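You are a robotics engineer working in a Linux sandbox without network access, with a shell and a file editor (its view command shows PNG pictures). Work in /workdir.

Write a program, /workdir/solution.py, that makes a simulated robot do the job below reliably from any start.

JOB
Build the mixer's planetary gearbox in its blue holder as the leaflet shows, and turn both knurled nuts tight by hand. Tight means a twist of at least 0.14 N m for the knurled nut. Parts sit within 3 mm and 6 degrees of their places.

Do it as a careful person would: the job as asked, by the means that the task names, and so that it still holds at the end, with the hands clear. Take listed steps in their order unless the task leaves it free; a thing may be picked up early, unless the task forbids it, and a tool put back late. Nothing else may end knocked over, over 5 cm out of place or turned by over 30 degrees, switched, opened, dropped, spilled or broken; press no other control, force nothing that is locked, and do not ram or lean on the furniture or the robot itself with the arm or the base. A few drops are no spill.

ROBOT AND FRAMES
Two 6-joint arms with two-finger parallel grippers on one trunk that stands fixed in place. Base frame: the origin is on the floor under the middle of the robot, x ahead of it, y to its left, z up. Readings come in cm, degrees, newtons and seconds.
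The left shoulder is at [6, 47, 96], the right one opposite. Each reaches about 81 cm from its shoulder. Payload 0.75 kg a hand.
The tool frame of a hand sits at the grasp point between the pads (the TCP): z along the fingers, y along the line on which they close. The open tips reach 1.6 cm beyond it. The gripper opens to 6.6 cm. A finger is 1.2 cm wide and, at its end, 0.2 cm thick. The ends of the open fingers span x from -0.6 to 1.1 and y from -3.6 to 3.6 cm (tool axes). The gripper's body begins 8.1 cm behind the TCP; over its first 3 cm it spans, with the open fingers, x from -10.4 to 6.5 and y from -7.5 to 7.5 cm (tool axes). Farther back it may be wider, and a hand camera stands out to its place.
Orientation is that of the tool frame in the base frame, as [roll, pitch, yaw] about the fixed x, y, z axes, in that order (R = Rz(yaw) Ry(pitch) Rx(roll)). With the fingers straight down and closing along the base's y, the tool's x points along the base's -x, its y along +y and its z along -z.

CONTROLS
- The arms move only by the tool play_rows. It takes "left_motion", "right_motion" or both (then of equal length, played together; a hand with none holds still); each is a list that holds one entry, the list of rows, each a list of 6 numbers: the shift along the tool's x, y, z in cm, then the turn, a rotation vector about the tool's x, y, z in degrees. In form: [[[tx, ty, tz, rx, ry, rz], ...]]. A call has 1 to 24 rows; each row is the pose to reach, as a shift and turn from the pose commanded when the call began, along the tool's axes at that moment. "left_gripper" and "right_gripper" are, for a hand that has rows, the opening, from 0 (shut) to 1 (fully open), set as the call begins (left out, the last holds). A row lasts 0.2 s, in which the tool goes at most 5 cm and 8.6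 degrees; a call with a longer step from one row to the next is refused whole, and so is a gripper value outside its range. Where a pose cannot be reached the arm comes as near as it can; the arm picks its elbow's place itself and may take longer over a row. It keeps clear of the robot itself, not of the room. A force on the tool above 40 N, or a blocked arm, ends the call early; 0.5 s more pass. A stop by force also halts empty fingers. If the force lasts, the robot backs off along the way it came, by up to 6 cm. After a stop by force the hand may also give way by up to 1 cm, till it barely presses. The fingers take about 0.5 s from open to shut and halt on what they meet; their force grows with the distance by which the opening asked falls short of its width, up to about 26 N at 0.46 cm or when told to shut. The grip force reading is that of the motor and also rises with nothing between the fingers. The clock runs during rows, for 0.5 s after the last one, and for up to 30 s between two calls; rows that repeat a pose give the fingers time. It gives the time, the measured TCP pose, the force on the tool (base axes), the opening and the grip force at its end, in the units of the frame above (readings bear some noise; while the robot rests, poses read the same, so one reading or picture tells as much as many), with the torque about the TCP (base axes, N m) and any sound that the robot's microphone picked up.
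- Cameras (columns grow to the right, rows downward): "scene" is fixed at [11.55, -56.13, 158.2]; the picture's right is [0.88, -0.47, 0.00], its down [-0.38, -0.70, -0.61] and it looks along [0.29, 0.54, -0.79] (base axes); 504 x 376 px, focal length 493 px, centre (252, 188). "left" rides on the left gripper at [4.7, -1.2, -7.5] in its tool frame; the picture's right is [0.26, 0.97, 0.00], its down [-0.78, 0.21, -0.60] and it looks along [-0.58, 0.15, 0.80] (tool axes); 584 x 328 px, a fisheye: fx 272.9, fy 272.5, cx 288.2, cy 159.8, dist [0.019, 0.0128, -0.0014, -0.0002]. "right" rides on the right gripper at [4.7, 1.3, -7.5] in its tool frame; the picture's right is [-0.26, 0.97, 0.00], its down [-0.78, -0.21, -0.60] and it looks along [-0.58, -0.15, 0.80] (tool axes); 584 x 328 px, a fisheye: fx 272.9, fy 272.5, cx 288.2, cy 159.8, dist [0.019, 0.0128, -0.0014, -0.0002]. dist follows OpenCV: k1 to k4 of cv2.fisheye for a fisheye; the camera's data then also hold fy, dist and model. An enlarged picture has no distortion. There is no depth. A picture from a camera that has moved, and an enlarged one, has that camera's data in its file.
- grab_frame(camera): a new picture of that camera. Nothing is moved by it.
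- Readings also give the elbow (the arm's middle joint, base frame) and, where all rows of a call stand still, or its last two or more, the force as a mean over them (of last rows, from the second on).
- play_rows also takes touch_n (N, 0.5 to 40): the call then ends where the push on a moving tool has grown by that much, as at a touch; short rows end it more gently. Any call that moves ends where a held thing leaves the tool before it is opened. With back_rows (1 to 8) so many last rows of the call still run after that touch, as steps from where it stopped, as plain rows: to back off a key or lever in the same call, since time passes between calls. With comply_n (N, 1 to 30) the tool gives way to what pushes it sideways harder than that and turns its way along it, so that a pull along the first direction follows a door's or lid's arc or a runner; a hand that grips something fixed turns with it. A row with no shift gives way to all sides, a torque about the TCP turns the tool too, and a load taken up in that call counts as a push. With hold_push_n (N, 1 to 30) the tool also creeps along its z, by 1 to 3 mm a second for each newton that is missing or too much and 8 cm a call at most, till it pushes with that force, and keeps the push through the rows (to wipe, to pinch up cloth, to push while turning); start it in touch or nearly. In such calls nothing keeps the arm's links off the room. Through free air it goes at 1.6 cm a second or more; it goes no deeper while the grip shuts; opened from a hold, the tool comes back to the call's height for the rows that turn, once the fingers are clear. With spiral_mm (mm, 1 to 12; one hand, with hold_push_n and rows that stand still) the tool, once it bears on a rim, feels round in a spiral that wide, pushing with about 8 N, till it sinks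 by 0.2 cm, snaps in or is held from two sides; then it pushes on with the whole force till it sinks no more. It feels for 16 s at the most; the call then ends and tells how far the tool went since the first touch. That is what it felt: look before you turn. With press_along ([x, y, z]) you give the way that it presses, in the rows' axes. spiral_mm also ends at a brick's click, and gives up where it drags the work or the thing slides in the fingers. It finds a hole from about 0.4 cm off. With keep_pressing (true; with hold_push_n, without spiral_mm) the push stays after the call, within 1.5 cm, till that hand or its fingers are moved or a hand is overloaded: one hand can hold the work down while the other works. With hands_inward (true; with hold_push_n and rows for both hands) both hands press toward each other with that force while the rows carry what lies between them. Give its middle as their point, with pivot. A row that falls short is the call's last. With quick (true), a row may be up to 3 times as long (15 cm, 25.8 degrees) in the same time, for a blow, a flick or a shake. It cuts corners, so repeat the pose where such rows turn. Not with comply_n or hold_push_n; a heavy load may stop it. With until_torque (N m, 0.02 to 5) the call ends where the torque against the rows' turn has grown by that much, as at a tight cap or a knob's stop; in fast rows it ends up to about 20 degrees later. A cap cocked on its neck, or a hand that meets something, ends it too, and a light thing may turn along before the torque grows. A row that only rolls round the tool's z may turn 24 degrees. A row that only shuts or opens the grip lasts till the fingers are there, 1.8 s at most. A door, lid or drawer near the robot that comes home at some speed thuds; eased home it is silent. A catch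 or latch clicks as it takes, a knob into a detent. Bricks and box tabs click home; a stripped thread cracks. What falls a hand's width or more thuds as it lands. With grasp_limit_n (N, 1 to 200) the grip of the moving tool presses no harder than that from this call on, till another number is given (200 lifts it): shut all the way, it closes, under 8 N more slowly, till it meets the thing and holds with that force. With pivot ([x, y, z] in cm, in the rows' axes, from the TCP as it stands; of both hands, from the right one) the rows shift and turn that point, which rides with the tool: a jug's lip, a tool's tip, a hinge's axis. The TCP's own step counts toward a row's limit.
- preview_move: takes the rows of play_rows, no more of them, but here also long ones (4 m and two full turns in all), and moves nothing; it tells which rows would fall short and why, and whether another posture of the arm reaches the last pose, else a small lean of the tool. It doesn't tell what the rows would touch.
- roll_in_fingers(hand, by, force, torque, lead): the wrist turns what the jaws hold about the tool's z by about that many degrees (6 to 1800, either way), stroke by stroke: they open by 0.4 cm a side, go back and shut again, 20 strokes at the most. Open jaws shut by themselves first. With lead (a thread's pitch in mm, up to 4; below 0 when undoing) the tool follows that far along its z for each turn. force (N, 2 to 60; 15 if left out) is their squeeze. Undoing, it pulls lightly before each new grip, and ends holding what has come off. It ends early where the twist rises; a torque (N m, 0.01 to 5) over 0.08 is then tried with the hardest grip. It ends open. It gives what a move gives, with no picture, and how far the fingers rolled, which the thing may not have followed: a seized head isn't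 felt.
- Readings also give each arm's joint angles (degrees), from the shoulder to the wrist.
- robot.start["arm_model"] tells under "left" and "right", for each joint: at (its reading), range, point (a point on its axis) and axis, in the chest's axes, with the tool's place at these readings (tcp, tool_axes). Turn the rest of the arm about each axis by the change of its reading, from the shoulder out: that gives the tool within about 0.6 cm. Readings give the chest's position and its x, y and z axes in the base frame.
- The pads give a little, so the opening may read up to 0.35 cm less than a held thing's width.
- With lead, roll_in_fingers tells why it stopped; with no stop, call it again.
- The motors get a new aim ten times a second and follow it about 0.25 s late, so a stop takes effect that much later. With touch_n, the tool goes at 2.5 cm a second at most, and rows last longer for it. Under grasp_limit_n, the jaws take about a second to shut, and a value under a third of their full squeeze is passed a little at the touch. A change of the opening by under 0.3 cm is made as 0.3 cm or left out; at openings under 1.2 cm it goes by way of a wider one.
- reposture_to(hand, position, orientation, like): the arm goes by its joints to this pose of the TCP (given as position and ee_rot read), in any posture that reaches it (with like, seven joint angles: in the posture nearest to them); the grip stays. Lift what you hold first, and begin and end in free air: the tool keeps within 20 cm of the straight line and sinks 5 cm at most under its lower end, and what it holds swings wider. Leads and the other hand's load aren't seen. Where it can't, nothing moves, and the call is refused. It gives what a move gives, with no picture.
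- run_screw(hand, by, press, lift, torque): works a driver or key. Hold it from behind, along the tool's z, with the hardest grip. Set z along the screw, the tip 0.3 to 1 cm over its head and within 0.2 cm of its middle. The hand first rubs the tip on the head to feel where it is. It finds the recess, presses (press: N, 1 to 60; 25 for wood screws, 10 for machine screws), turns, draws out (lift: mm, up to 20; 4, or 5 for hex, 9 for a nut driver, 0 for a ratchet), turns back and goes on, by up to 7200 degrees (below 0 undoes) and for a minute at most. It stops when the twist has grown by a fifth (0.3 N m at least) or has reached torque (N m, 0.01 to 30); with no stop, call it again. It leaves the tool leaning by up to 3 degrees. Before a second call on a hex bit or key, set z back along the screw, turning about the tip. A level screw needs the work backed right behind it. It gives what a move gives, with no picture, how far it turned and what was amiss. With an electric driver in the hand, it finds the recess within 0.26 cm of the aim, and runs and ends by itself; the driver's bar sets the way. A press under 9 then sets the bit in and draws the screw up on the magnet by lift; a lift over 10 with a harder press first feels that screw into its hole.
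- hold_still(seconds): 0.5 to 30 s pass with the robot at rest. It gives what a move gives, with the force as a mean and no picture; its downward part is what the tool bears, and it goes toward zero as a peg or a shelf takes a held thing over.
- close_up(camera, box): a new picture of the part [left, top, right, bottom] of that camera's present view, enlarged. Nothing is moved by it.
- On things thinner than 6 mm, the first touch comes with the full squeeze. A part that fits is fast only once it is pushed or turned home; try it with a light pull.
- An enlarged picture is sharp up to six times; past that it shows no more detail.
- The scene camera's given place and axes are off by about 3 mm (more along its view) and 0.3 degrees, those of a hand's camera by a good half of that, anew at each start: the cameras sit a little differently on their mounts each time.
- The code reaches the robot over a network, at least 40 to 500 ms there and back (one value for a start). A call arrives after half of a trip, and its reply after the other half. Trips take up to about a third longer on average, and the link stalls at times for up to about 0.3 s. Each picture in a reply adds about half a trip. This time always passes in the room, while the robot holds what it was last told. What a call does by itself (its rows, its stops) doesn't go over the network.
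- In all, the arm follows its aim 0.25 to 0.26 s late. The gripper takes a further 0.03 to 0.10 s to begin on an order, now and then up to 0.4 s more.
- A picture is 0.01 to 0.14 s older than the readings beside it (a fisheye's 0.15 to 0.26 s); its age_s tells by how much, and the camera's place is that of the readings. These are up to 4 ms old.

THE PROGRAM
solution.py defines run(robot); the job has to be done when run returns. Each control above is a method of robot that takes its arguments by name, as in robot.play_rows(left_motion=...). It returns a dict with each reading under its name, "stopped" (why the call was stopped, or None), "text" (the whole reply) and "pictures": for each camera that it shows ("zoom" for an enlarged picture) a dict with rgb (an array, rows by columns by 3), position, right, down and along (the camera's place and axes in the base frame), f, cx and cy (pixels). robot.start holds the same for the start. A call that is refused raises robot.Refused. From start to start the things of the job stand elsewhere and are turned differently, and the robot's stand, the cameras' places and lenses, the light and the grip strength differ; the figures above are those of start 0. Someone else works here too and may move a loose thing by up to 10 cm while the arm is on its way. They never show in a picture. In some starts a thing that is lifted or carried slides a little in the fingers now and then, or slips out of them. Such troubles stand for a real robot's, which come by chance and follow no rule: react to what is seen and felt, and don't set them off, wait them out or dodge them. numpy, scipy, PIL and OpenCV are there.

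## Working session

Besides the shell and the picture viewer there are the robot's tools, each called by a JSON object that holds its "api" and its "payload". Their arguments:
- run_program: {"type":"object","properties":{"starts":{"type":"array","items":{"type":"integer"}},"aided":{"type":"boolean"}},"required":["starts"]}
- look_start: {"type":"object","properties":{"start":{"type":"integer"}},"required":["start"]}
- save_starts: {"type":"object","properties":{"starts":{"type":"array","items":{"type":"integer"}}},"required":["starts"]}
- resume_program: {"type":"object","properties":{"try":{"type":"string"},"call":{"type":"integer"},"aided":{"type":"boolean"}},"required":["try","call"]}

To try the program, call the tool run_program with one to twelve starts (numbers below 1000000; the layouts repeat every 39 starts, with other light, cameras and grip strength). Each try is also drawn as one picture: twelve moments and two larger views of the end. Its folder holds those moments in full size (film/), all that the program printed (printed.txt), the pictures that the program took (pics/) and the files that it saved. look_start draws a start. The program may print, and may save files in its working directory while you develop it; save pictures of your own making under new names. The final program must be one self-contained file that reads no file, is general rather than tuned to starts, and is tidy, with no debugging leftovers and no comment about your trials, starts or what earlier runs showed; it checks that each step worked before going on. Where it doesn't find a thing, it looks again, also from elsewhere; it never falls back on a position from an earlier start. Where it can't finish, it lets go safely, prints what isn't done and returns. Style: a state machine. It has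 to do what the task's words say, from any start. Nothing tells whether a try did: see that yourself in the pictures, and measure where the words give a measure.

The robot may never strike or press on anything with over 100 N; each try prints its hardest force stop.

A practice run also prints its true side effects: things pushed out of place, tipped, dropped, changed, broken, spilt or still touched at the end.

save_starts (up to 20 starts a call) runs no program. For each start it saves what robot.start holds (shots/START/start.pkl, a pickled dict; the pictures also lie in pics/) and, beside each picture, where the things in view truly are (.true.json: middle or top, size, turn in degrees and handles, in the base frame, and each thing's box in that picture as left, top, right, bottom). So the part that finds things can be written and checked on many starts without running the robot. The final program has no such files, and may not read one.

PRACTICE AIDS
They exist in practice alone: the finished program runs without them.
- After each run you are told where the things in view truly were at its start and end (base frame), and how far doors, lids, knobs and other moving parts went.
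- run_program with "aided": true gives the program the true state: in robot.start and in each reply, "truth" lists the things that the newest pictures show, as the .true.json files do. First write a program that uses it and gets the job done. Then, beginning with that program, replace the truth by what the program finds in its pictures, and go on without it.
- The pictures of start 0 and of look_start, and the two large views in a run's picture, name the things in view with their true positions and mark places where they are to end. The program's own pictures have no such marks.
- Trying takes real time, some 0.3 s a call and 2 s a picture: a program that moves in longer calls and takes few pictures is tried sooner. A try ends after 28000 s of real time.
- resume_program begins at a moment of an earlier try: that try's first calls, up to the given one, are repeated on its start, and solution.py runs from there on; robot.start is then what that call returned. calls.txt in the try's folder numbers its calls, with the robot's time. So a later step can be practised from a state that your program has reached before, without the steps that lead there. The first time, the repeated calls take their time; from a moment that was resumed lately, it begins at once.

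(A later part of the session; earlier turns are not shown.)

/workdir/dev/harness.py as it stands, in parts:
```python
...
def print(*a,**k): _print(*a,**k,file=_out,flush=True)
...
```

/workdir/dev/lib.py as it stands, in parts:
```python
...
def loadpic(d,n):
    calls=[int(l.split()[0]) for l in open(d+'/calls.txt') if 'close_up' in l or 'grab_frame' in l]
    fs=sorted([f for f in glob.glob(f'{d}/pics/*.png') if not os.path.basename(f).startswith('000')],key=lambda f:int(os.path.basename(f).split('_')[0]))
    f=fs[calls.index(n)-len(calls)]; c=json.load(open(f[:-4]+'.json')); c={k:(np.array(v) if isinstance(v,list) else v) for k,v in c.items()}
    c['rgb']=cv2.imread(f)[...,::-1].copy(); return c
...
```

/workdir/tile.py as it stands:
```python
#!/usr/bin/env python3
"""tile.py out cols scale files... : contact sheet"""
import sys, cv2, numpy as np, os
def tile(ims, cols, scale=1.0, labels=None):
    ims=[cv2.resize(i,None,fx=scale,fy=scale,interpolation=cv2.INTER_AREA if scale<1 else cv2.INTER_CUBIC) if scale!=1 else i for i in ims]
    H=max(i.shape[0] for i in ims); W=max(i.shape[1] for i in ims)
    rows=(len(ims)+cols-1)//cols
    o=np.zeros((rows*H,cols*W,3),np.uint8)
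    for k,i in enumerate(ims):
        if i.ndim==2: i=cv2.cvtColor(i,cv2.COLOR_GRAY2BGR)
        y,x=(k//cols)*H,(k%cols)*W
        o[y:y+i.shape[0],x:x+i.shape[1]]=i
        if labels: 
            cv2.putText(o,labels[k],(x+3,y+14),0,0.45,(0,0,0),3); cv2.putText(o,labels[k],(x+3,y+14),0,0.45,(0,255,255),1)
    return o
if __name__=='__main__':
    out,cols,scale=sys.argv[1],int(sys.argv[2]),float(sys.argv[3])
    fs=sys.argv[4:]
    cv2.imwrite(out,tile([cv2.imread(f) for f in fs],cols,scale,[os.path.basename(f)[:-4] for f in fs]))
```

```bash
cd /workdir; sed -n 330,640p src/h_job.py; cat dev/harness.py dev/t1.py dev/n0.py dev/lib.py dev/ed.py
```

```text
        found = fit([view], world.gearbox(), point, spread_of(0.4, 0.7), in_front(), search, 0.25)
        note("gearbox", found.match, found.count, gap(found.motion @ pose(point), pose(point)))
        if found.match < 0.3 and not search:
            found = fit([view], world.gearbox(), point, spread_of(0.6, 1), in_front(), 1.5, 0.25)
        if found.match < 0.3:
            raise Trouble("the gearbox does not look as it should")
        arm.correct(found.motion, view)
        if self.built:
            follow_gearbox(world, view, self.built, in_front())
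        return view

    def carrying_to(self, goal, height):
        """The tool's pose that holds the part so high over its goal."""
        plan, kind = self.plan, self.plan.thing.kind
        turned = yaw_of(inverse(goal) @ tool_for(kind, goal, plan.lean, plan.place_yaw) @ self.grip)
        turned = 180 * round(turned / 180) if kind.eared else turned
        return shifted(goal, UP * height) @ pose(yaw=turned) @ inverse(self.grip)

    def lower(self):
        """Feed the held part down. Where it is held up at the entry, feel round under a light push."""
        arm, step, foot = self.arm, self.step, self.grip[:3, 3]
        free, touches, held_at = [arm.force[2]], 0, np.inf
        trace = []
        for count in range(80):
            miss = arm.miss(self.carrying_to(self.seat, step.release), foot)
            height, aside = step.release - miss[2], length(miss[:2])
            push, inside = arm.force[2] - np.median(free), height < step.entry - 0.5
            trace.append("%.2f/%.2f/%.0f" % (height - step.entry, aside, push))
            if height < held_at - 0.25:
                touches, held_at = 0, height
            nearly = -miss[2] < min(0.25, (step.entry - step.release) / 3)
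            if miss[2] > -0.06 or touches > (2 if nearly else 4 if step.kind is NUT else 8 if inside else 26):
                break
            if push > (4.5 if inside and not nearly else 2.5) and height < step.entry + 0.3:
                touches += 1
                if touches > 3 and not inside:
                    miss[:2] += heading(55.0 * touches)[:2] * min(0.2, 0.02 + 0.012 * touches)
                miss[2] = np.clip((push - (7 if inside else 5)) / 25, -0.08, 0.15)
            elif height > step.entry - 0.15:
                miss[2] = -np.clip(height - step.entry - 0.1, 0.2 if aside < 0.08 + count / 300 else 0.02, 0.3)
            else:
                miss[2] = max(miss[2] - 0.05, -0.4)
                miss[:2] *= max(0, 1 - 0.05 / aside)
            if height > step.entry + 0.15:
                free.append(arm.force[2])
            arm.approach(miss, foot)
        note("down", *trace, "left", height - step.release)
        if push > 2.5:
            arm.relax()

    def insert(self):
        arm, step, kind, entry = self.arm, self.step, self.step.kind, self.step.entry

        def target(height):
            return self.carrying_to(self.seat, height)

        def watch(search=0.0):
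            self.check_grip(self.sight_gearbox(entry, search))
            miss = arm.miss(target(0), self.grip[:3, 3])
            note("seen", miss, "over entry", -miss[2] - entry)
            return -miss[2], length(miss[:2])

        def home(height, aside, tried):
            if kind is NUT:
                return height < entry + 0.1 and aside < 0.09 + 0.02 * tried
            return (height < step.release + (0.3 if aside < 0.07 else 0.15)
                    or height < entry - (2 if tried < 2 else 0.35))

        self.go(arm, target(max(entry + 1.5, BENCH + 10.5 - self.seat[2, 3] - kind.grip)))
        height, _ = watch(1.0)
        if height > entry + 1.7:
            arm.glide(arm.line(arm.tool, target(height)) + arm.line(target(height), target(entry + 1.2)), 0.4)
        for tried in range(4):
            arm.settle(target(entry + 0.6), self.grip[:3, 3], 0.12)
            watch()
            self.lower()
            if home(*watch(), tried):
                self.let_go(target(self.rest[2, 3] - self.seat[2, 3]) @ self.grip)
                return State.CHECK
            show_truth(kind)
            arm.slide(target(entry + 0.9), 0.2)
        raise Trouble(f"the {kind.name} does not go in")

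    def let_go(self, resting):
        """Open as far as there is room, and rise."""
        arm, thing, kind = self.arm, self.plan.thing, self.plan.thing.kind
        points = self.world.obstacles(resting[:3, 3] + UP * kind.grip, thing)
        widths = [width for width in np.linspace(open_for(kind), kind.width + 0.5, 4)
                  if self.world.clearance(shifted(arm.tool, UP * 0.2), width, points) > 0.1]
        thing.frame, self.grip = resting, None
        arm.grip(max(widths, default=kind.width + 0.5))
        arm.rise(max(3, max(kind.heights(resting)[1] + 3, BENCH + 12) - arm.tool[2, 3]), 0.4)
        arm.grip(FULL_OPENING)

    def see_seated(self, view):
        """The step's part's pose if the view shows it in its place, else None."""
        thing, kind = self.plan.thing, self.step.kind
        others = [(*body, 0.02) for body in self.world.bodies(thing)]
        start = pose(self.rest[:3, 3], yaw=yaw_of(thing.frame))
        spread, play = resting_spread(kind, start, 0.1, 0.3), 0.4 if kind is NUT else 0.22
        match, frame = fit_part(view, kind, start, spread, others)
        if match < 0.5:
            match, frame = fit_part(view, kind, start, spread, others, play)
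        miss = frame[:3, 3] - start[:3, 3]
        note("placed", match, gap(frame, start))
        if match < 0.5 or length(miss[:2]) > play or abs(miss[2]) > 0.45:
            return None
        thing.frame = pose(start[:3, 3] + np.clip(miss, -0.06, 0.06) * (0.5, 0.5, 0), yaw=yaw_of(frame))
        return frame

    def check(self):
        """See that the part sits in its place; if one view leaves a doubt, look from other sides."""
        world, thing, kind, views = self.world, self.plan.thing, self.step.kind, []
        thing.frame = pose(self.rest[:3, 3], yaw=yaw_of(thing.frame))
        for stand in (None, (-25, 0), (5, 40), (5, -40)):
            target = stand and find_viewpoint(world, self.arm, carry(self.seat, UP * kind.height), 18, *stand)
            if target is not None:
                self.go(self.arm, target)
            views.append(self.sight_gearbox(kind.grip, 1.0 if stand else 0.0))
            if self.see_seated(views[-1]) is not None:
                return State.SCREW if kind is NUT else State.NEXT_STEP
        others = [(*body, 0.02) for body in world.bodies(thing)]
        match, frame = fit_caught(views[1:], kind, thing.frame, self.step.entry, others)
        note("caught", match, gap(frame, thing.frame))
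        print(f"check: the {kind.name} does not sit in its place")
        self.failed.append(self.plan)
        self.plan, self.turned, self.setbacks = None, 0, self.setbacks + 1
        if match > 0.5:
            thing.frame = frame
        else:
            world.things.remove(thing)
            self.last_seen = world.holder[:3, 3]
        return State.SEARCH if self.setbacks < PATIENCE else State.GIVE_UP

    def set_down(self):
        """Put the held part on the bench, feeling for it."""
        arm, plan, kind = self.arm, self.plan, self.plan.thing.kind
        self.go(arm, self.carrying_to(plan.goal, 3))
        self.follow_grip(self.look_at_held())
        arm.slide(self.carrying_to(plan.goal, 1.5), 0.4)
        arm.settle(self.carrying_to(plan.goal, 1.2), self.grip[:3, 3], 0.3)
        free = [arm.force[2]]
        trace = []
        for _ in range(30):
            miss = arm.miss(self.carrying_to(plan.goal, -1), self.grip[:3, 3])
            trace.append("%.2f/%.0f" % (-1 - miss[2], arm.force[2]))
            if miss[2] > 0 or (miss[2] > -1.7 and arm.force[2] > np.median(free[:4]) + 4):
                break
            free.append(arm.force[2])
            arm.approach(np.r_[0, 0, -0.2, miss[3:]], self.grip[:3, 3])
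        note("set down", *trace)
        arm.relax()
        resting = arm.tool @ self.grip
        if kind.reversible or not tipped(resting):
            resting = tilted_to(resting, 0, resting[:3, 3])
        self.let_go(shifted(resting, -UP * self.world.drop(kind, resting)))
        self.locate(0.8)
        self.plan = None
        return State.CHOOSE

    # Turning a nut -----------------------------------------------------------------------------

    def watch_nut(self, search=0.0):
        """Correct how the arm stands to the nut. Returns the nut's height over its seat."""
        self.sight_gearbox(1, search)
        view = self.arm.look(NUT.middle(self.rest), 2.2)
        frame = self.see_seated(view)
        nut_truth(self, self.turned)
        if frame is None:
            raise Trouble("the nut is not where it should be on its stud")
        seen = on_same_ray(view, NUT, frame, NUT.middle(self.rest)[2])
        self.arm.correct(pose(0.7 * (seen - self.rest)[:3, 3]), view)
        return frame[2, 3] - self.seat[2, 3]

    def reach_nut(self, spans, depth, opening):
        """Plan a stroke, and bring the open fingers round the nut. Returns its height."""
        stroke = self.stroke = plan_stroke(self.world, self.arms, self.plan.thing, self.seat,
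                                           spans, depth, opening, self.failed_strokes)
        note("strokes", stroke.arm.name, stroke.lean, stroke.first, stroke.span)
        self.go(stroke.arm, stroke.tool(self.rest, height=3 + depth))
        self.watch_nut(1.0)
        self.arm.grip(opening)
        self.arm.slide(stroke.tool(self.rest, height=1.3 + depth), 0.4)
        height = self.watch_nut()
        self.arm.settle(stroke.tool(self.rest), under=0.2)
        return height

    def turn_nut(self, force=200):
        """One stroke, there and back. Returns the twist at its end."""
        arm, stroke = self.arm, self.stroke
        arm.settle(stroke.tool(self.rest), within=0.15, under=0.2)
        if force:
            arm.grip(0, force)
            if not arm.holds(NUT):
                raise Trouble("the fingers did not shut on the nut")
        stroke.play(self.rest, 0, 1)
        twist, miss = arm.torque[2], arm.miss(stroke.tool(self.rest, 1), PINCH)
        note("stroke", self.turned, force, arm.torque, arm.force, arm.opening, miss, stroke.drift)
        if force:
            arm.grip(stroke.opening)
            self.turned += stroke.span
            if self.turned < RUN_DOWN:
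                stroke.drift[:2] -= 0.5 * miss[:2]
        stroke.play(self.rest, 1, 0)
        return twist

    def screw(self):
        """Run the nut down its stud in long strokes."""
        if self.turned + 120 <= RUN_DOWN:
            began, height = self.turned, self.reach_nut(range(30, 121, 10), 0, 3.2)
            for count in range((RUN_DOWN - began) // self.stroke.span):
                self.turn_nut(200 if count else 12)
                if count % 5 == 1:
                    self.watch_nut()
            if height - self.watch_nut() < PITCH * (self.turned - began) / 360 - 0.25:
                self.turned = began
                raise Trouble("the nut does not come down")
            self.arm.rise(3, 0.3)
        return State.TIGHTEN

    def tighten(self):
        """Go on in short strokes with a low, hard grip, till the fingers have slipped on the nut
        several times under a twist that is tight. The first strokes, with open fingers, tell what
        twist the arm's own friction shows."""
        self.reach_nut([30], 0.45, 2.8)
        idle = np.median([self.turn_nut(0) for _ in range(3)])
        slips = []
        for count in range(45):
            twist = self.turn_nut() - idle
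            if twist > 0.06:
                slips.append(twist)
            if len(slips) >= 7 and np.percentile(slips[-7:], 70) >= TIGHT or len(slips) == 20:
                break
            if count % 6 == 5:
                self.watch_nut()
        note("tight", idle, np.array(slips))
        if len(slips) < 7:
            raise Trouble("the nut does not get tight")
        if max(slips) < TIGHT:
            self.doubts.append(f"a nut took only about {max(slips):.2f} N m before the fingers slipped")
        self.arm.rise(3.5, 0.3)
        self.watch_nut(0.6)
        return State.NEXT_STEP

    # When things go wrong ----------------------------------------------------------------------

    def recover(self):
        """Get the hand free, and find out where things stand."""
        world, arm, plan, state = self.world, self.arm, self.plan, self.interrupted
        if arm:
            arm.send([arm.aim])
        if plan and self.grip is not None and arm.opening > 0.4:
            self.failed.append(plan)
            arm.rise(2 + self.step.entry, 0.2)
            self.plan = plan_aside(world, [arm], plan.thing, self.failed, plan) or plan
            return State.GIVE_UP if self.plan is plan else State.SET_DOWN
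        self.grip = None
        if arm:
            if arm.asked == 0:
                arm.grip(arm.opening + 0.8)
            arm.rise(max(2, BENCH + 13 - arm.tool[2, 3]), 0.3)
        if self.setbacks >= PATIENCE:
            return State.GIVE_UP
        if plan is None:
            return state
        if state in (State.SCREW, State.TIGHTEN):
            self.failed_strokes.append(self.stroke or plan)
            return State.CHECK
        self.failed.append(plan)
        if state is State.CHECK or (state is State.INSERT and length((arm.tool - self.seat)[:2, 3]) < 6):
            return State.CHECK
        world.things.remove(plan.thing)
        self.plan, self.last_seen = None, np.r_[arm.tool[:2, 3], BENCH]
        return State.SEARCH

    def give_up(self):
        """Leave what is still in the hand on whatever lies under it."""
        arm = self.arm
        if self.grip is not None:
            with contextlib.suppress(Trouble):
                arm.slide(shifted(arm.tool, UP * (BENCH + 1 - arm.tool[2, 3])), 0.2, touch_n=6)
            self.grip = None
            arm.grip(arm.opening + 1)
            arm.rise(8, 0.3)
        return State.FINISH

    def finish(self):
        undone = [step.kind.name for step in STEPS[len(self.built):]] + self.doubts
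        print("Not done: " + ", ".join(undone) if undone else "The gearbox is built and its nuts are tight.")
        if self.arm:
            self.park(self.arm)
        return State.END


def run(robot):
    Job(robot).run()
# ---- development harness ----
import pickle, time, os, traceback
np.set_printoptions(precision=2, suppress=True, linewidth=220)
class DBG: n=0; views=[]; log=[]; robot=None; t0=time.time(); truth={}; last=None
_print=print; _out=open('notes.txt','w')
def print(*a,**k): _print(*a,**k,file=_out,flush=True)
def note(*a):
    print('%d:'%DBG.n, *[('%.2f'%x if isinstance(x,(float,np.floating)) else x) for x in a])
class Proxy:
    def __init__(s,r): s._r=r; s.start=r.start; s.Refused=r.Refused; s._truth(r.start)
    def _truth(s,r):
        if r.get('truth'): DBG.last=r['truth']
    def __getattr__(s,name):
        f=getattr(s._r,name)
        def call(**k):
            DBG.n+=1; r=f(**k); s._truth(r)
            ex=[l for l in r['text'].split('\n') if not l.startswith(('left_','right_','chest','time_s','truth')) and 'joints allow' not in l and 'cx and cy' not in l and 'stops so far' not in l]
            if ex and name not in('close_up','grab_frame'): print('%d: !!'%DBG.n,name,ex)
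            DBG.log.append(dict(n=DBG.n,name=name,args=k,r={a:b for a,b in r.items() if a not in('pictures','text')}))
            return r
        return call
_init=View.__init__
def _vinit(s,picture,frame=None):
    _init(s,picture,frame); s.n=DBG.n; s.marks=[]; s.meta={k:v for k,v in picture.items() if k!='rgb'}
    flush_views(); DBG.views.append(s)
View.__init__=_vinit
def flush_views(keep=3):
    while len(DBG.views)>keep:
        v=DBG.views.pop(0)
        if not v.marks: continue
        im=cv2.resize((255*(v.rgb/255.)**.8).astype(np.uint8),None,fx=1.5,fy=1.5,interpolation=cv2.INTER_CUBIC)
        for k,px in enumerate(v.marks[-4:]):
            for u in (px+.5)*1.5-.5: cv2.circle(im,tuple(np.round(u*16).astype(int).tolist()),13,[(255,0,0),(0,255,255),(255,0,255),(255,255,0)][k],-1,cv2.LINE_AA,4)
        cv2.imwrite('dbg_%04d.jpg'%v.n,im[...,::-1])
_fit=fit
def fit(views,bodies,pivot,spread,others=(),*a,**k):
    r=_fit(views,bodies,pivot,spread,others,*a,**k)
    for v in views:
        key=tuple(id(b[0]) for b in bodies); px=v.edges([(s,r.motion@f) for s,f in bodies],others)[1]
        if getattr(v,'key',None)==key:
            if r.match>=v.best: v.marks[-1]=px; v.best=r.match
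        else: v.marks.append(px); v.key=key; v.best=r.match
        DBG.log.append(dict(fit=v.n,meta=v.meta,frame=v.frame,bodies=[(shape_name(s),f) for s,f in bodies],others=[(shape_name(s),f,g) for s,f,g in [*others,*v.blockers]],motion=r.motion,match=r.match))
    return r
KINDS_BY={'gearbox housing':HOUSING,'large ball bearing':LARGE_BEARING,'output carrier':OUTPUT_CARRIER,'steel planet gear':STEEL_PLANET,'tall black ring gear':TALL_RING,'black planet carrier':BLACK_CARRIER,'bronze planet gear':BRONZE_PLANET,'short bronze ring gear':SHORT_RING,'motor pinion':PINION,'gearbox end cover':COVER,'small ball bearing':SMALL_BEARING,'knurled nut':NUT}
def shape_name(s):
    for n,k in globals().items():
        if k is s or (isinstance(k,Kind) and k.shape is s): return n
    return round(2*abs(s.corners[0][0][1]),1) if len(s.corners)==6 else None
def true_thing(x):
    k=KINDS_BY[x['name']]; return Thing(k,pose([*x['centre'][:2],x['foot_top_z'][0]],yaw=x['yaw']+90*k.eared))
def show_truth(kind):
    for x in DBG.last or []:
        if KINDS_BY.get(x['name']) is kind: print('   truth',x['centre'],x['foot_top_z'],'yaw',x['yaw'],'tilt',x['tilt'])
def dump(job):
    flush_views(0); pickle.dump(DBG.log,open('log.pkl','wb')); _print('real %.0f s, cpu %.0f s, calls %d'%(time.time()-DBG.t0,time.process_time(),DBG.n))
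_drive=Arm.drive
def _d(s,path,**k):
    q0=s.angles.copy(); l0=s.lead; pl=s.play.copy()
    try: return _drive(s,path,**k)
    finally: DBG.log.append(dict(drive=DBG.n,arm=s.name,q0=q0,lead0=l0,aim=np.array(path[-1]),q=s.angles.copy(),lead=s.lead,lag=s.lag.copy(),play=pl,force=s.force,n=len(path)))
Arm.drive=_d
class _P(pickle.Pickler):
    def persistent_id(s,o):
        if isinstance(o,Proxy): return ('robot',)
        if isinstance(o,(Kind,enum.Enum)) or (isinstance(o,Shape) and o is HOLDER) or (isinstance(o,type) and o.__module__==__name__):
            if isinstance(o,enum.Enum): return ('e',type(o).__name__,o.name)
            for n,k in globals().items():
                if k is o: return ('g',n)
        if isinstance(o,View): return ('view',getattr(o,'role','scene'),o.meta)
class _U(pickle.Unpickler):
    def persistent_load(s,p):
        if p[0]=='robot': return DBG.robot
        if p[0]=='g': return globals()[p[1]]
        if p[0]=='e': return globals()[p[1]][p[2]]
        return View({**p[2],'rgb':np.zeros((328,584,3) if p[2].get('model')=='fisheye' else (376,504,3),np.uint8)})
def checkpoint(job):
    with open('state_%04d.pkl'%DBG.n,'wb') as f: _P(f).dump((DBG.n,job))
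def restore():
    import io,base64
    DBG.n,job=_U(io.BytesIO(base64.b64decode(RESUME))).load()
    for k,v in dict(turned=0,stroke=None,failed=[],failed_strokes=[],doubts=[],interrupted=State.CHOOSE).items(): job.__dict__.setdefault(k,v)
    job.plan=None; return job
RESUME=None
UPTO=19
def judge(job):
    thing=job.plan.thing
    xs=[x for x in DBG.last or [] if KINDS_BY.get(x['name']) is thing.kind]
    x=min(xs,key=lambda x:length(np.array(x['centre'])-thing.middle),default=None)
    if x is None: return
    ok=x['tilt']<4 and abs(x['foot_top_z'][0]-job.seat[2,3])<.35
    print('   TRUTH',x['centre'],x['foot_top_z'],'tilt',x['tilt'],'seat z %.2f'%job.seat[2,3],'' if ok else 'BAD')
class Stop(Exception): pass
_next=Job.next_step
def _n(job): judge(job); return _next(job)
Job.next_step=_n
_choose=Job.choose
def _c(job):
    if getattr(job,'judged',None)!=len(job.built):
        job.judged=len(job.built); checkpoint(job); note('T',len(job.built),'%.0f'%(time.time()-DBG.t0))
        if not job.built: note('STOCK',[(t.kind.name,t.frame[:3,3].round(1).tolist(),round(tilt_of(t.frame))) for t in job.world.things if t.frame[2,3]>74.01 or tipped(t.frame)],len(job.world.things),[k.name for k in job.lacking()])
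    if len(job.built)>=UPTO: raise Stop
    return _choose(job)
Job.choose=_c
def run(robot):
    DBG.robot=robot=Proxy(robot); job=restore() if RESUME else Job(robot)
    try: job.run()
    except Stop: pass
    except Exception: traceback.print_exc()
    finally: _print('built',len(job.built),job.doubts); dump(job)
def nut_truth(job,tag):
    for x in DBG.last or []:
        if x['name']=='knurled nut' and length(np.array(x['centre'][:2])-job.seat[:2,3])<2: print('   ',tag,'truth',x['centre'],x['foot_top_z'],'yaw',x['yaw'],'tilt',x['tilt'])
import sys,glob,pickle,json,os; sys.path.insert(0,'/workdir'); sys.path.insert(0,'/workdir/dev')
from off import *
for _f in sorted(glob.glob('/workdir/src/*.py')): exec(compile(open(_f).read(),_f,'exec'))
def draw(view,bodies,others=(),z=1.0,col=(255,0,0),im=None,gamma=.8):
    if im is None:
        im=cv2.resize((255*(view.rgb/255.)**gamma).astype(np.uint8),None,fx=z,fy=z,interpolation=cv2.INTER_CUBIC)
    _,px,_=view.edges(bodies,others)
    for u in (px+.5)*z-.5: cv2.circle(im,tuple(np.round(u*16).astype(int)),12,col,-1,cv2.LINE_AA,4)
    return im
def shapefit(build,par,free,obs,prior,rounds=4,verbose=True):
    """obs: list of [view, frame]; fits the free parameters of build(par) and each frame"""
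    par=dict(par)
    for it in range(rounds):
        sh=build(par); n=len(free); A=np.eye(n)*4; b=np.zeros(n); ms=[]
        sp=sh.spacing
        for o in obs:
            v,T=o
            f=fit([v],[(sh,T)],T[:3,3],prior,reach=.15 if it<2 else .08); o[1]=T=f.motion@T; ms.append(f.match)
            eye=carry(inverse(T),v.eye); L,_=sh.edges(eye); pts,px,nr=v.edges([(sh,T)])
            if len(pts)<10: continue
            from scipy.spatial import cKDTree
            idx=cKDTree(carry(T,L)).query(pts)[1]
            Jp=np.zeros((len(pts),n))
            for k,name in enumerate(free):
                for e in (1e-4,-1e-4):
                    L2,_=build({**par,name:par[name]+e}).edges(eye)
                    if len(L2)==len(L): Jp[:,k]=((v.project(carry(T,L2[idx]))-px)*nr).sum(1)/e; break
            Jc=np.einsum('nk,nkj->nj',nr,pixel_rates(v,pts,T[:3,3]))
            w=int(max(3,(.1 if it<rounds-3 else .04)*v.scale(T[:3,3])))
            pl,cl=v.steps_across(px,nr,w); lk=cl*np.exp(-.5*(pl/(w/2.5))**2); lk/=lk.sum(1,keepdims=True)+.2
            W=lk.sum(1); r=(lk*pl).sum(1)
            C=(Jc.T*W)@Jc+np.linalg.inv(prior)*4; B=(Jp.T*W)@Jc
            A+=(Jp.T*W)@Jp-B@np.linalg.solve(C,B.T); b+=Jp.T@r-B@np.linalg.solve(C,Jc.T@r)
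        dp=np.linalg.solve(A,b)
        for k,name in enumerate(free): par[name]+=dp[k]
    if verbose: print(' '.join(f'{k}={par[k]:.3f}' for k in free),'match %.2f'%np.mean(ms))
    return par
def loadpic(d,n):
    calls=[int(l.split()[0]) for l in open(d+'/calls.txt') if 'close_up' in l or 'grab_frame' in l]
    fs=sorted([f for f in glob.glob(f'{d}/pics/*.png') if not os.path.basename(f).startswith('000')],key=lambda f:int(os.path.basename(f).split('_')[0]))
    f=fs[calls.index(n)-len(calls)]; c=json.load(open(f[:-4]+'.json')); c={k:(np.array(v) if isinstance(v,list) else v) for k,v in c.items()}
    c['rgb']=cv2.imread(f)[...,::-1].copy(); return c
def logged_views(d,name,least=.5):
    """last fit of each picture whose only body is this kind: [view, frame]"""
    out={}
    for l in loadlog(d):
        if 'fit' in l and [b[0] for b in l['bodies']]==[name] and l['match']>least: out[l['fit']]=l
    obs=[]
    for n,l in out.items():
        v=View(loadpic(d,n),l['frame']); v.n=n
        g=lambda s:fingers(s) if isinstance(s,float) else (globals()[s].shape if isinstance(globals()[s],Kind) else globals()[s])
        v.blockers=[(g(s),f,gr) for s,f,gr in l['others'] if s is not None]
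        obs.append([v,l['motion']@l['bodies'][0][1]])
    return obs
def radial(v,T,z,r0,r1,at=(0,0),least=4,a=np.arange(0,360,4.)):
    r=np.arange(r0,r1,.008)
    P=carry(T,(heading(a)[:,None]*r[None,:,None]+[*at,z]).reshape(-1,3)); px=v.project(P).reshape(len(a),len(r),2)
    S=v.sample(px); g=length(np.diff(S,axis=1)); ok=v.sees(P).reshape(len(a),len(r))[:,1:]
    g=(g*ok).sum(0)/(ok.sum(0)+1e-9); rr=r[1:]-.004
    pk=[i for i in range(1,len(g)-1) if g[i]>g[i-1] and g[i]>=g[i+1] and g[i]>least]
    return ' '.join('%.3f(%d)'%(rr[i]+.004*(g[i-1]-g[i+1])/(g[i-1]-2*g[i]+g[i+1]),g[i]) for i in pk)
def survey_data(d):
    H,S=pickle.load(open(d+'/S.pkl','rb'))
    for s in S:
        v=s['view']=View(loadpic(d,s['n']),s['frame'])
        if s['tool'] is not None: v.blockers.append((fingers(6.6),s['tool'],.06))
    return H,S
_h=open('/workdir/dev/harness.py').read(); exec(_h[_h.index('KINDS_BY='):_h.index('def show_truth')])
def zooms(runs):
    out=[]
    for d in runs:
        H,S=survey_data(d); 
        allt={(x['name'],tuple(x['centre'])):x for s in S for x in s['truth'] if x['name'] in KINDS_BY}
        for s in S:
            if s['tag']!='zoom': continue
            v=s['view']; x=min(allt.values(),key=lambda x:length(v.project(np.array(x['centre']))-v.size/2))
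            out.append((d,H,v,x,list(allt.values())))
    return out

def load_state(d,n):
    import io,types
    class U(pickle.Unpickler):
        def find_class(s,m,name): return globals()[name] if name in globals() and isinstance(globals()[name],type) and m not in('numpy',) and not m.startswith('numpy') else super().find_class(m,name)
        def persistent_load(s,p):
            if p[0]=='robot': return None
            if p[0]=='g': return globals()[p[1]]
            if p[0]=='e': return globals()[p[1]][p[2]]
            return View({**p[2],'rgb':np.zeros((328,584,3) if p[2].get('model')=='fisheye' else (376,504,3),np.uint8)})
    return U(open('%s/state_%04d.pkl'%(d,n),'rb')).load()[1]
def note(*a): print(*[('%.2f'%x if isinstance(x,(float,np.floating)) else x) for x in a])
np.set_printoptions(precision=2, suppress=True, linewidth=220)
def sub(f,a,b,n=1):
    f='/workdir/'+f; s=open(f).read(); assert a in s,(f,a); open(f,'w').write(s.replace(a,b,n))
def cut(f,a,b,new):
    """replace from a up to (not including) b"""
    f='/workdir/'+f; s=open(f).read(); i=s.index(a); j=s.index(b,i) if b else len(s); open(f,'w').write(s[:i]+new+s[j:])
```

```bash
cd /workdir; grep -h '!!' runs/040_start*/notes.txt | cut -c1-600 | head -30; cat /tmp/ev.sh; ls runs | tail -30
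```

```text
140: !! play_rows ['stopped in row 7 (left hand): the held thing left the tool; the commanded pose is now the measured one']
277: !! play_rows ['heard: thud']
555: !! play_rows ['stopped in row 7 (left hand): the held thing left the tool; the commanded pose is now the measured one']
1017: !! play_rows ['right hand out of reach, approached as far as the arm can: row 5 (row 5: joint 6 at its end (1 is at the shoulder); short by 0.2 cm and 6.0 degrees)']
1020: !! play_rows ['right hand out of reach, approached as far as the arm can: row 22 (row 22: joint 6 at its end (1 is at the shoulder); short by 0.2 cm and 7.0 degrees)']
1021: !! play_rows ['right hand out of reach, approached as far as the arm can: row 1 (row 1: joint 6 at its end (1 is at the shoulder); short by 0.2 cm and 4.0 degrees)']
1023: !! play_rows ['right hand out of reach, approached as far as the arm can: row 14 (row 14: joint 2 at its end (1 is at the shoulder); short by 0.3 cm and 5.0 degrees)']
1024: !! play_rows ['right hand out of reach, approached as far as the arm can: row 10 (row 10: the arm is stretched; short by 3.7 cm and 5.0 degrees)']
1026: !! play_rows ['right hand out of reach, approached as far as the arm can: row 8 (row 8: joint 4 at its end (1 is at the shoulder); short by 1.2 cm and 3.0 degrees)']
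1027: !! play_rows ['right hand out of reach, approached as far as the arm can: row 3 (row 3: joint 4 at its end (1 is at the shoulder); short by 3.5 cm and 6.0 degrees)']
1028: !! play_rows ['right hand out of reach, approached as far as the arm can: row 8 (row 8: joint 2 at its end (1 is at the shoulder); short by 3.5 cm and 4.0 degrees)']
1031: !! play_rows ['stopped in row 10 (right hand): the force on the tool passed its limit at 40 N (the readings are from after the stop); the commanded pose is now the measured one']
#!/bin/sh
# events of a run
grep -v "  ident\|: gearbox\|: turned\|: grip 0\.[5-9][0-9] \[[^S]*$\|: locate.* 0\.[5-9]\|: placed 0\.[5-9]\|: seen\|: down\|: stroke \|: block\|: opening\| truth \[\|: T \|TRUTH.*[0-9] $" $1/notes.txt | cut -c1-${2:-200}
025_start8
026_start0
026_start1
026_start14
026_start2
026_start3
026_start5
026_start7
026_start8
027_start1
028_start1
029_start1
030_start1
031_start1
032_start1
033_start1
034_start1
035_start1
036_start1
037_start1
038_start1
039_start1
040_start0
040_start14
040_start19
040_start2
040_start3
040_start5
040_start7
040_start8
```

```bash
cd /workdir; sed -n 1,200p runs/040_start19/notes.txt | cut -c1-260 | tail -150 | head -120; nproc; free -g
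```

```text
76:   ident 3.0 output carrier:0/0.52/0.00 black planet carrier:0/0.41/0.00 steel planet:0/0.21/0.00
76:   ident 0.9 motor pinion:0/0.33/0.00
76:   ident 1.1 motor pinion:0/0.17/0.00
77:   ident 3.4 large bearing:0/0.73/1.96 small bearing:0/0.23/0.00 motor pinion:0/0.19/0.00
77:   ident 4.1 housing:1/0.91/0.00 end cover:0/0.72/0.00 steel planet:0/0.12/0.00
77:   ident 2.6 steel planet:0/0.22/0.00 motor pinion:0/0.15/0.00
77:   ident 0.9 motor pinion:0/0.33/0.00
78:   ident 7.1 housing:0/0.80/0.00 end cover:1/0.43/0.00 output carrier:0/0.24/0.00
78:   ident 3.4 large bearing:0/0.70/1.69 small bearing:0/0.23/0.00 black planet carrier:0/0.22/0.00
78:   ident 2.1 steel planet:0/0.22/0.00 motor pinion:0/0.12/0.00
78:   ident 0.9 motor pinion:0/0.32/0.00
81:   ident 8.6 short bronze ring gear:1/0.77/2.02 tall black ring gear:2/0.44/0.00 end cover:1/0.39/0.00
82:   ident 6.2 steel planet:1/0.28/0.00 motor pinion:0/0.18/0.00 black planet carrier:0/0.16/0.00
82:   ident 0.9 motor pinion:0/0.33/0.00
83:   ident 3.0 large bearing:0/0.72/0.00 steel planet:0/0.40/0.00 small bearing:0/0.29/0.00
83:   ident 1.2 motor pinion:0/0.10/0.00
83:   ident 0.9 motor pinion:0/0.29/0.00
83:   ident 0.9 motor pinion:0/0.21/0.00
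83:   ident 1.9
84:   ident 2.9 large bearing:0/0.82/0.00 small bearing:0/0.30/0.00 steel planet:0/0.26/0.00
84:   ident 5.8 steel planet:0/0.26/0.00 motor pinion:0/0.22/0.00 output carrier:0/0.13/0.00
84:   ident 0.9 motor pinion:0/0.22/0.00
84:   ident 0.9 motor pinion:0/0.30/0.00
84:   ident 1.8
85:   ident 3.4 large bearing:0/0.73/1.95 small bearing:0/0.26/0.00 black planet carrier:0/0.25/0.00
85:   ident 3.0 steel planet:0/0.58/0.00 motor pinion:0/0.20/0.00
85:   ident 4.0 steel planet:0/0.23/0.00 motor pinion:0/0.21/0.00 black planet carrier:0/0.16/0.00
85:   ident 0.9 motor pinion:0/0.32/0.00
85:   ident 0.9 motor pinion:0/0.21/0.00
86:   ident 6.1 steel planet:0/0.27/0.00 output carrier:0/0.22/0.00 black planet carrier:0/0.18/0.00
86:   ident 0.9 motor pinion:0/0.33/0.00
87:   ident 2.7 bronze planet:0/0.83/1.15 steel planet:1/0.81/0.00 knurled nut:0/0.33/0.00
87:   ident 3.5 knurled nut:0/0.71/0.00 steel planet:0/0.42/0.00 bronze planet:0/0.39/0.00
87:   ident 5.7 steel planet:0/0.29/0.00 motor pinion:0/0.27/0.00 output carrier:0/0.14/0.00
87:   ident 0.9 motor pinion:0/0.28/0.00
87:   ident 0.9 motor pinion:0/0.34/0.00
88:   ident 3.4 large bearing:0/0.74/2.10 steel planet:0/0.26/0.00 small bearing:0/0.25/0.00
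88:   ident 5.3 steel planet:0/0.25/0.00 motor pinion:0/0.22/0.00 housing:0/0.17/0.00
88:   ident 4.8 steel planet:0/0.24/0.00 motor pinion:0/0.21/0.00
88:   ident 0.9 motor pinion:0/0.21/0.00
91:   ident 8.3 end cover:0/0.80/2.44 tall black ring gear:0/0.43/0.00 steel planet:0/0.41/0.00
92:   ident 3.4 output carrier:0/0.84/0.00 motor pinion:0/0.57/0.00
92:   ident 1.0 motor pinion:0/0.57/0.00
93:   ident 4.1 tall black ring gear:0/0.65/0.00 steel planet:0/0.59/0.00 short bronze ring gear:0/0.46/0.00
96:   ident 8.5 tall black ring gear:1/0.75/1.95 steel planet:0/0.38/0.00 housing:1/0.32/0.00
97:   ident 8.5 tall black ring gear:1/0.70/1.36 steel planet:0/0.30/0.00 end cover:1/0.27/0.00
97: lacking ['output carrier']
102:   ident 6.2 output carrier:72/0.33/0.00 motor pinion:0/0.24/0.00 steel planet:0/0.21/0.00
102:   ident 0.9 motor pinion:0/0.22/0.00
102:   ident 0.9 motor pinion:0/0.32/0.00
103:   ident 3.4 large bearing:0/0.85/2.86 small bearing:1/0.35/0.00 steel planet:0/0.31/0.00
103:   ident 2.3 knurled nut:0/0.59/0.00
103:   ident 0.9 motor pinion:0/0.26/0.00
104:   ident 2.4 knurled nut:0/0.71/0.90 steel planet:0/0.40/0.00 bronze planet:0/0.40/0.00
104:   ident 2.4 bronze planet:0/0.89/1.15 steel planet:0/0.82/0.00 knurled nut:1/0.40/0.00
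104:   ident 1.6 steel planet:0/0.76/0.00 motor pinion:0/0.25/0.00
104:   ident 0.9 motor pinion:0/0.33/0.00
105:   ident 5.8 output carrier:73/0.29/0.00 motor pinion:0/0.21/0.00 output carrier:0/0.17/0.00
105:   ident 2.0 bronze planet:0/0.76/0.00 steel planet:0/0.63/0.00 motor pinion:0/0.43/0.00
105:   ident 0.9 motor pinion:0/0.23/0.00
105:   ident 0.9 motor pinion:0/0.35/0.00
106:   ident 2.6 knurled nut:0/0.70/0.83 steel planet:0/0.42/0.00 bronze planet:0/0.40/0.00
106:   ident 0.9 motor pinion:0/0.31/0.00
107:   ident 0.9 motor pinion:0/0.30/0.00
108:   ident 2.9 motor pinion:0/0.25/0.00 steel planet:0/0.18/0.00
108:   ident 0.9 motor pinion:0/0.34/0.00
109:   ident 3.4 large bearing:0/0.86/2.93 small bearing:0/0.29/0.00 steel planet:0/0.27/0.00
109:   ident 3.9 motor pinion:0/0.40/0.00 steel planet:0/0.20/0.00 output carrier:0/0.18/0.00
109:   ident 0.9 motor pinion:0/0.24/0.00
110:   ident 6.0 output carrier:71/0.48/0.00 output carrier:0/0.29/0.00 motor pinion:0/0.29/0.00
110:   ident 2.9 large bearing:0/0.84/0.00 motor pinion:0/0.26/0.00 small bearing:0/0.26/0.00
110:   ident 0.9 motor pinion:0/0.30/0.00
111:   ident 2.7 knurled nut:0/0.73/1.00 steel planet:0/0.40/0.00 bronze planet:0/0.39/0.00
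111:   ident 2.4 bronze planet:0/0.83/1.15 steel planet:0/0.77/0.00 knurled nut:0/0.38/0.00
111:   ident 3.8 steel planet:0/0.20/0.00 motor pinion:0/0.20/0.00
111:   ident 0.9 motor pinion:0/0.35/0.00
111: lacking ['output carrier']
113: block 0.59 256 8.94
114:   ident 5.1 black planet carrier:0/0.95/3.19 output carrier:0/0.26/0.00 motor pinion:0/0.20/0.00
114:   ident 1.7 steel planet:0/0.38/0.00 knurled nut:0/0.34/0.00 bronze planet:0/0.20/0.00
115:   ident 4.1 black planet carrier:0/0.93/0.00 tall black ring gear:0/0.62/0.00 output carrier:0/0.50/0.00
115:   ident 2.8 knurled nut:0/0.75/1.06 steel planet:0/0.43/0.00 bronze planet:0/0.40/0.00
115:   ident 2.0 steel planet:0/0.83/1.00 motor pinion:1/0.34/0.00
116:   ident 3.2 black planet carrier:0/0.96/0.00 output carrier:0/0.73/0.00 steel planet:0/0.25/0.00
116:   ident 2.1 steel planet:0/0.80/1.09 motor pinion:0/0.29/0.00
116:   ident 1.8 steel planet:0/0.71/0.00
116:   ident 1.5 knurled nut:0/0.79/0.00 steel planet:0/0.74/0.00 bronze planet:0/0.68/0.00
117:   ident 5.6 output carrier:72/0.30/0.00 steel planet:0/0.23/0.00 black planet carrier:0/0.15/0.00
117:   ident 2.6 knurled nut:0/0.75/1.02 bronze planet:0/0.41/0.00 steel planet:0/0.36/0.00
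117:   ident 0.9 motor pinion:0/0.22/0.00
117: lacking ['output carrier']
119: block 0.76 156 7.65
120:   ident 2.3 small bearing:0/0.82/2.15 steel planet:0/0.45/0.00 motor pinion:1/0.31/0.00
121:   ident 2.1 steel planet:1/0.81/1.11 motor pinion:1/0.28/0.00
122:   ident 1.3 motor pinion:0/0.85/1.08 steel planet:0/0.39/0.00
123:   ident 2.3 knurled nut:0/0.75/0.00 steel planet:0/0.51/0.00 bronze planet:0/0.41/0.00
123:   ident 3.6 black planet carrier:0/0.74/0.00 output carrier:0/0.42/0.00 steel planet:0/0.24/0.00
123:   ident 1.5 steel planet:0/0.15/0.00 motor pinion:0/0.13/0.00
123: lacking ['output carrier']
127: lacking ['output carrier']
131: block 0.18 264 9.93
132:   ident 2.3 bronze planet:0/0.83/1.15 steel planet:0/0.78/0.00 knurled nut:0/0.35/0.00
132:   ident 2.1 steel planet:0/0.80/1.08 motor pinion:0/0.27/0.00
132:   ident 4.1 housing:0/0.15/0.00
133:   ident 4.7 output carrier:75/0.27/0.00 output carrier:1/0.23/0.00 motor pinion:0/0.21/0.00
133:   ident 2.4 bronze planet:0/0.83/1.13 steel planet:0/0.76/0.00 knurled nut:0/0.37/0.00
134:   ident 2.4 knurled nut:0/0.69/0.77 steel planet:0/0.44/0.00 bronze planet:0/0.40/0.00
134:   ident 4.0 end cover:0/0.47/0.00 tall black ring gear:0/0.26/0.00 steel planet:0/0.23/0.00
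134:   ident 2.2 bronze planet:0/0.81/1.08 steel planet:0/0.75/0.00 knurled nut:0/0.37/0.00
134:   ident 0.9 motor pinion:0/0.24/0.00
134:   ident 0.9 motor pinion:0/0.44/0.00
135:   ident 2.3 bronze planet:0/0.82/1.13 steel planet:0/0.77/0.00 knurled nut:0/0.32/0.00
135:   ident 7.2 output carrier:68/0.34/0.00
135: lacking ['output carrier']
140:   ident 9.8 housing:0/0.82/2.82 tall black ring gear:1/0.71/0.00 black planet carrier:0/0.24/0.00
140:   ident 2.3 bronze planet:0/0.82/0.00 steel planet:0/0.77/0.00 knurled nut:0/0.44/0.00
140:   ident 2.9 large bearing:1/0.84/0.00 small bearing:0/0.34/0.00 steel planet:0/0.33/0.00
140:   ident 0.9 motor pinion:0/0.34/0.00
140:   ident 2.9 motor pinion:0/0.35/0.00 steel planet:0/0.31/0.00
141:   ident 5.7 housing:0/0.89/0.00 end cover:0/0.40/0.00 output carrier:0/0.26/0.00
2
               total        used        free      shared  buff/cache   available
Mem:               3           0           3           0           0           3
Swap:              0           0           0
```

```bash
cd /workdir; cat > /tmp/p1.py <<'E'
exec(open('/workdir/dev/lib.py').read())
ims=[]
for d,n in (('040_start19',102),('040_start19',110),('040_start19',145),('040_start19',117),('040_start0',197),('040_start0',201)):
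    p=loadpic('runs/'+d,n); im=p['rgb']; im=cv2.resize(im,(560,int(560*im.shape[0]/im.shape[1])))
    cv2.imwrite('/tmp/x_%s_%d.png'%(d,n),im[...,::-1]); ims.append('/tmp/x_%s_%d.png'%(d,n))
print(' '.join(ims))
E
python3 tile.py v/a.png 3 1 $(python3 /tmp/p1.py); sh /tmp/ev.sh runs/040_start19 | tail -60
```

```text
23: fingers 0.95 [ 0.07 -0.14 -0.35] 7
23: [ 0.67  0.29 -0.36 -1.83 -0.7  -1.14] [45.28 -9.5  74.  ] -0.07
44: fingers 0.90 [-0.02 -0.17 -0.21] 14
44: [-0.77 -0.02  0.36  0.73  1.27 -3.36] [44.9  -9.72 74.  ] -0.52
97: lacking ['output carrier']
111: lacking ['output carrier']
117: lacking ['output carrier']
123: lacking ['output carrier']
127: lacking ['output carrier']
135: lacking ['output carrier']
141: lacking ['output carrier']
149: lacking ['output carrier']
154: lacking ['output carrier']
157: lacking ['output carrier']
169: lacking ['output carrier']
176: lacking ['output carrier']
183: lacking ['output carrier']
188: lacking ['output carrier']
193: lacking ['output carrier']
201: lacking ['output carrier']
209: STOCK [('black planet carrier', [49.1, -29.2, 76.0], 0), ('output carrier', [49.1, -8.3, 74.7], 72)] 19 []
209: == housing right -10 90 270 0.26  [34.1  -2.   77.75] 0.00
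250: == large bearing right -15 180 250 0.30  [41.9   0.03 74.45] 0.00
303: == knurled nut right -10 320 20 0.27 ASIDE [ 43.31 -18.13  74.95] 0.00
331: set down 1.23/2 0.93/2 0.80/2 0.64/2 0.52/2 0.37/2 0.18/2 0.03/2 -0.05/3 -0.05/7
337: == bronze planet right -10 130 250 0.41 ASIDE [ 37.01 -15.09  74.45] 0.00
365: set down 1.06/2 0.91/2 0.52/0 0.43/1 0.38/3 0.18/2 0.02/5 0.00/6 0.00/8
371: == bronze planet left -10 170 80 0.26 ASIDE [43.06  1.73 74.45] 0.00
402: set down 1.18/2 0.85/1 0.51/2 0.45/1 0.13/2 0.05/4 0.04/4 0.05/6
408: == bronze planet left -10 150 70 0.26 ASIDE [42.82  1.82 74.45] 0.00
443: set down 1.19/2 1.09/2 0.88/3 0.77/2 0.59/3 0.42/2 0.26/2 0.14/3 0.07/7
449: == bronze planet left -10 150 70 0.26 ASIDE [42.93  1.77 74.45] 0.00
481: set down 0.97/1 0.86/3 0.73/2 0.56/1 0.53/2 0.32/2 0.12/2 0.11/2 0.06/5 0.03/8
487: == bronze planet left -10 80 80 0.26 ASIDE [42.96  1.71 74.45] 0.00
515: set down 1.19/0 1.16/2 0.84/1 0.73/3 0.59/1 0.46/3 0.32/3 0.01/2 0.03/3 0.02/6
521: == bronze planet left -10 100 70 0.26 ASIDE [43.09  1.45 74.45] 0.00
554: set down 1.21/2 1.13/1 0.96/3 0.66/3 0.68/1 0.50/2 0.13/2 0.04/3 0.03/4 0.03/5 0.02/4 0.02/8
560: == bronze planet left -10 90 70 0.26 ASIDE [43.09  1.56 74.45] 0.00
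590: set down 1.21/2 1.02/2 0.99/2 0.75/2 0.27/1 0.09/2 0.05/3 0.05/5 0.05/6
choose: there is no way to bring the output carrier to its place
Not done: output carrier, steel planet, steel planet, steel planet, steel planet, tall black ring gear, black planet carrier, bronze planet, bronze planet, bronze planet, short bronze ring gear, motor
```

View /workdir/v/a.png

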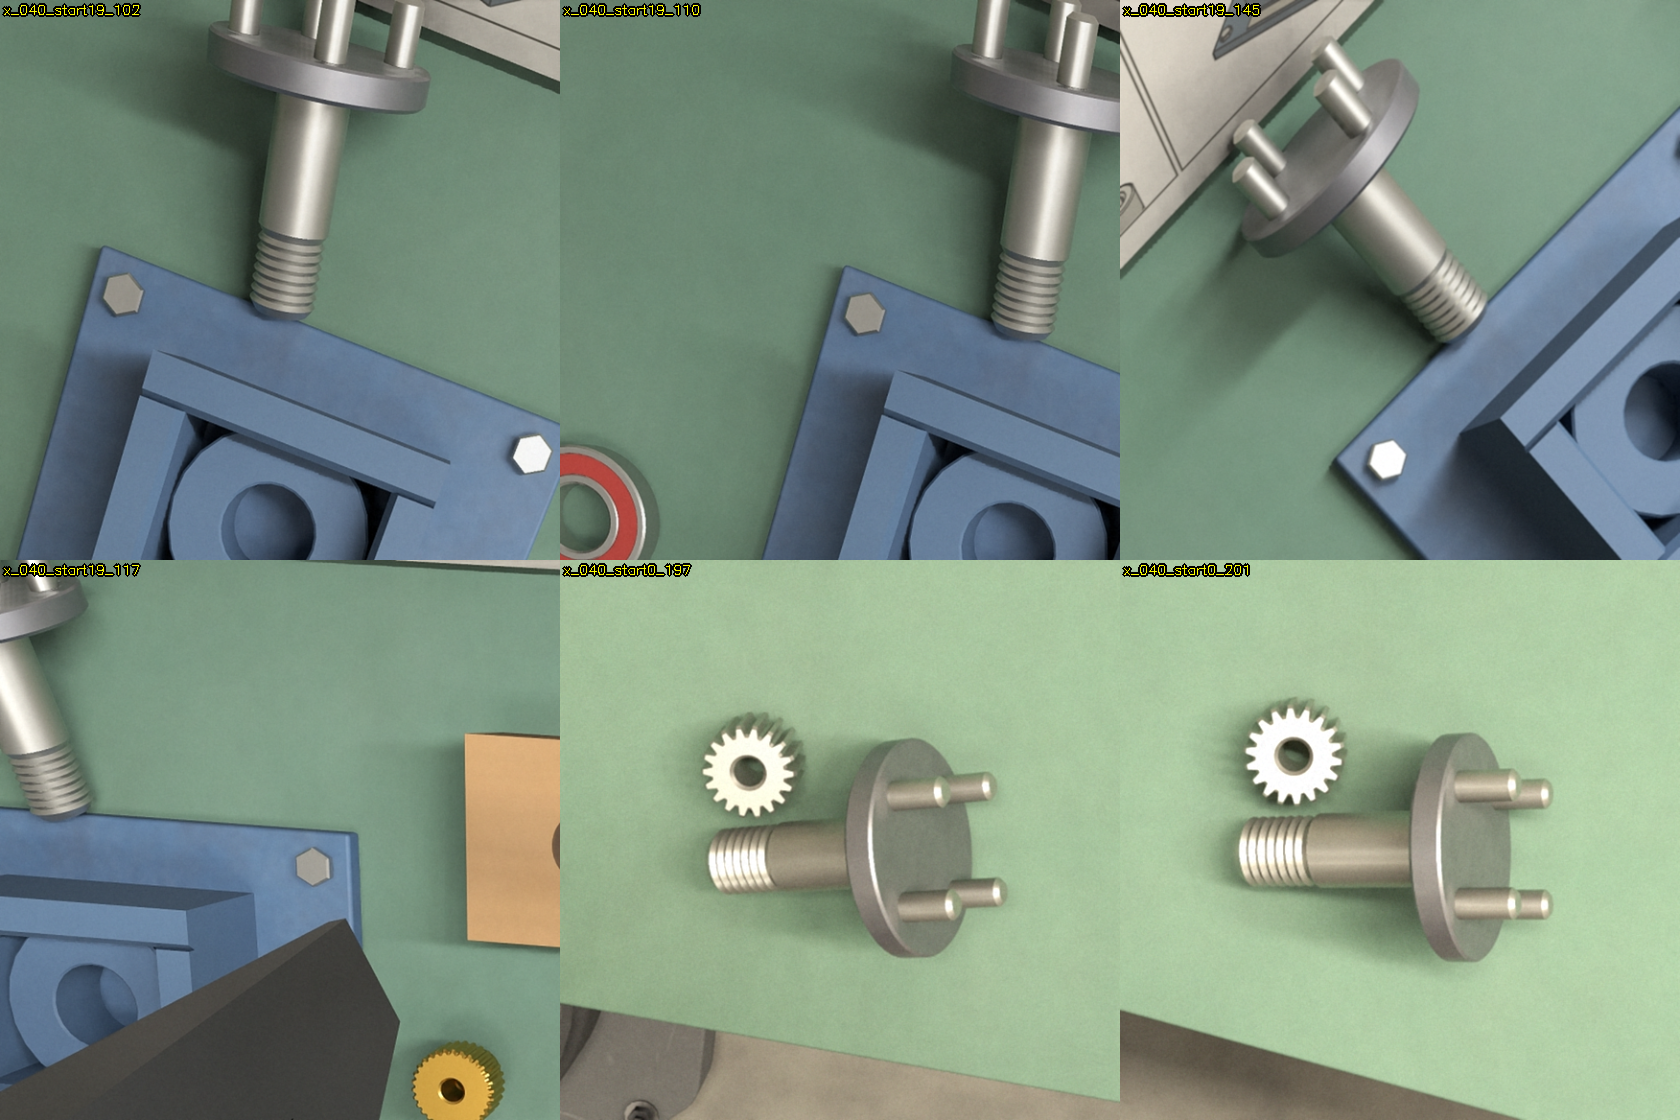

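```bash
cd /workdir; cat /tmp/mv.py; python3 /tmp/mv.py runs/040_start* runs/026_start* runs/025_start* 2>&1 | cut -c1-200 | head -70
```

```text
exec(open('/workdir/dev/lib.py').read())
for d in sys.argv[1:]:
    try: L=loadlog(d)
    except Exception: continue
    known=[]; out=[]; tcp={}
    for l in L:
        if 'name' not in l: continue
        r=l['r']
        for a in('left','right'):
            if a+'_position' in r: tcp[a]=np.array(r[a+'_position'])
        t=r.get('truth') or []
        for x in t:
            c=np.array(x['centre'])
            if c[2]>77.7 or x['name'] not in KINDS_BY: continue
            if any(k[0]==x['name'] and length(k[1]-c)<1.5 for k in known): continue
            if l['n']>95 and min(length(p-c) for p in tcp.values())>6: out.append('%d %s %s tilt %d'%(l['n'],x['name'],x['centre'],x['tilt']))
            known.append((x['name'],c))
    print(d,out[:4])
runs/040_start0 ['140 large ball bearing [62.6, 3.6, 74.4] tilt 0', '189 output carrier [40.5, -38.1, 75.6] tilt 71']
runs/040_start14 []
runs/040_start19 []
runs/040_start2 ['172 knurled nut [42.7, -8.1, 74.9] tilt 0', '274 output carrier [33.9, -32.7, 75.7] tilt 75', '275 output carrier [32.6, -34.4, 75.6] tilt 71', '276 output carrier [19.3, -33.8, 61.7
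runs/040_start3 ['318 steel planet gear [35.3, -5.1, 74.6] tilt 0', '319 steel planet gear [35.9, -6.7, 74.6] tilt 0']
runs/040_start5 []
runs/040_start7 []
runs/040_start8 ['154 large ball bearing [39.8, -15.4, 74.5] tilt 0', '555 bronze planet gear [41.5, 0.4, 74.5] tilt 0']
runs/026_start0 []
runs/026_start1 ['198 knurled nut [47.6, -14.9, 74.9] tilt 0']
runs/026_start14 []
runs/026_start2 ['179 knurled nut [42.7, -8.1, 74.9] tilt 0', '738 short bronze ring gear [38.8, 14.8, 74.9] tilt 1']
runs/026_start3 []
runs/026_start5 ['863 small ball bearing [33.4, -35.8, 74.4] tilt 0']
runs/026_start7 []
runs/026_start8 []
runs/025_start0 []
runs/025_start14 []
runs/025_start15 []
runs/025_start19 []
runs/025_start3 []
runs/025_start5 []
runs/025_start7 []
runs/025_start8 []
```

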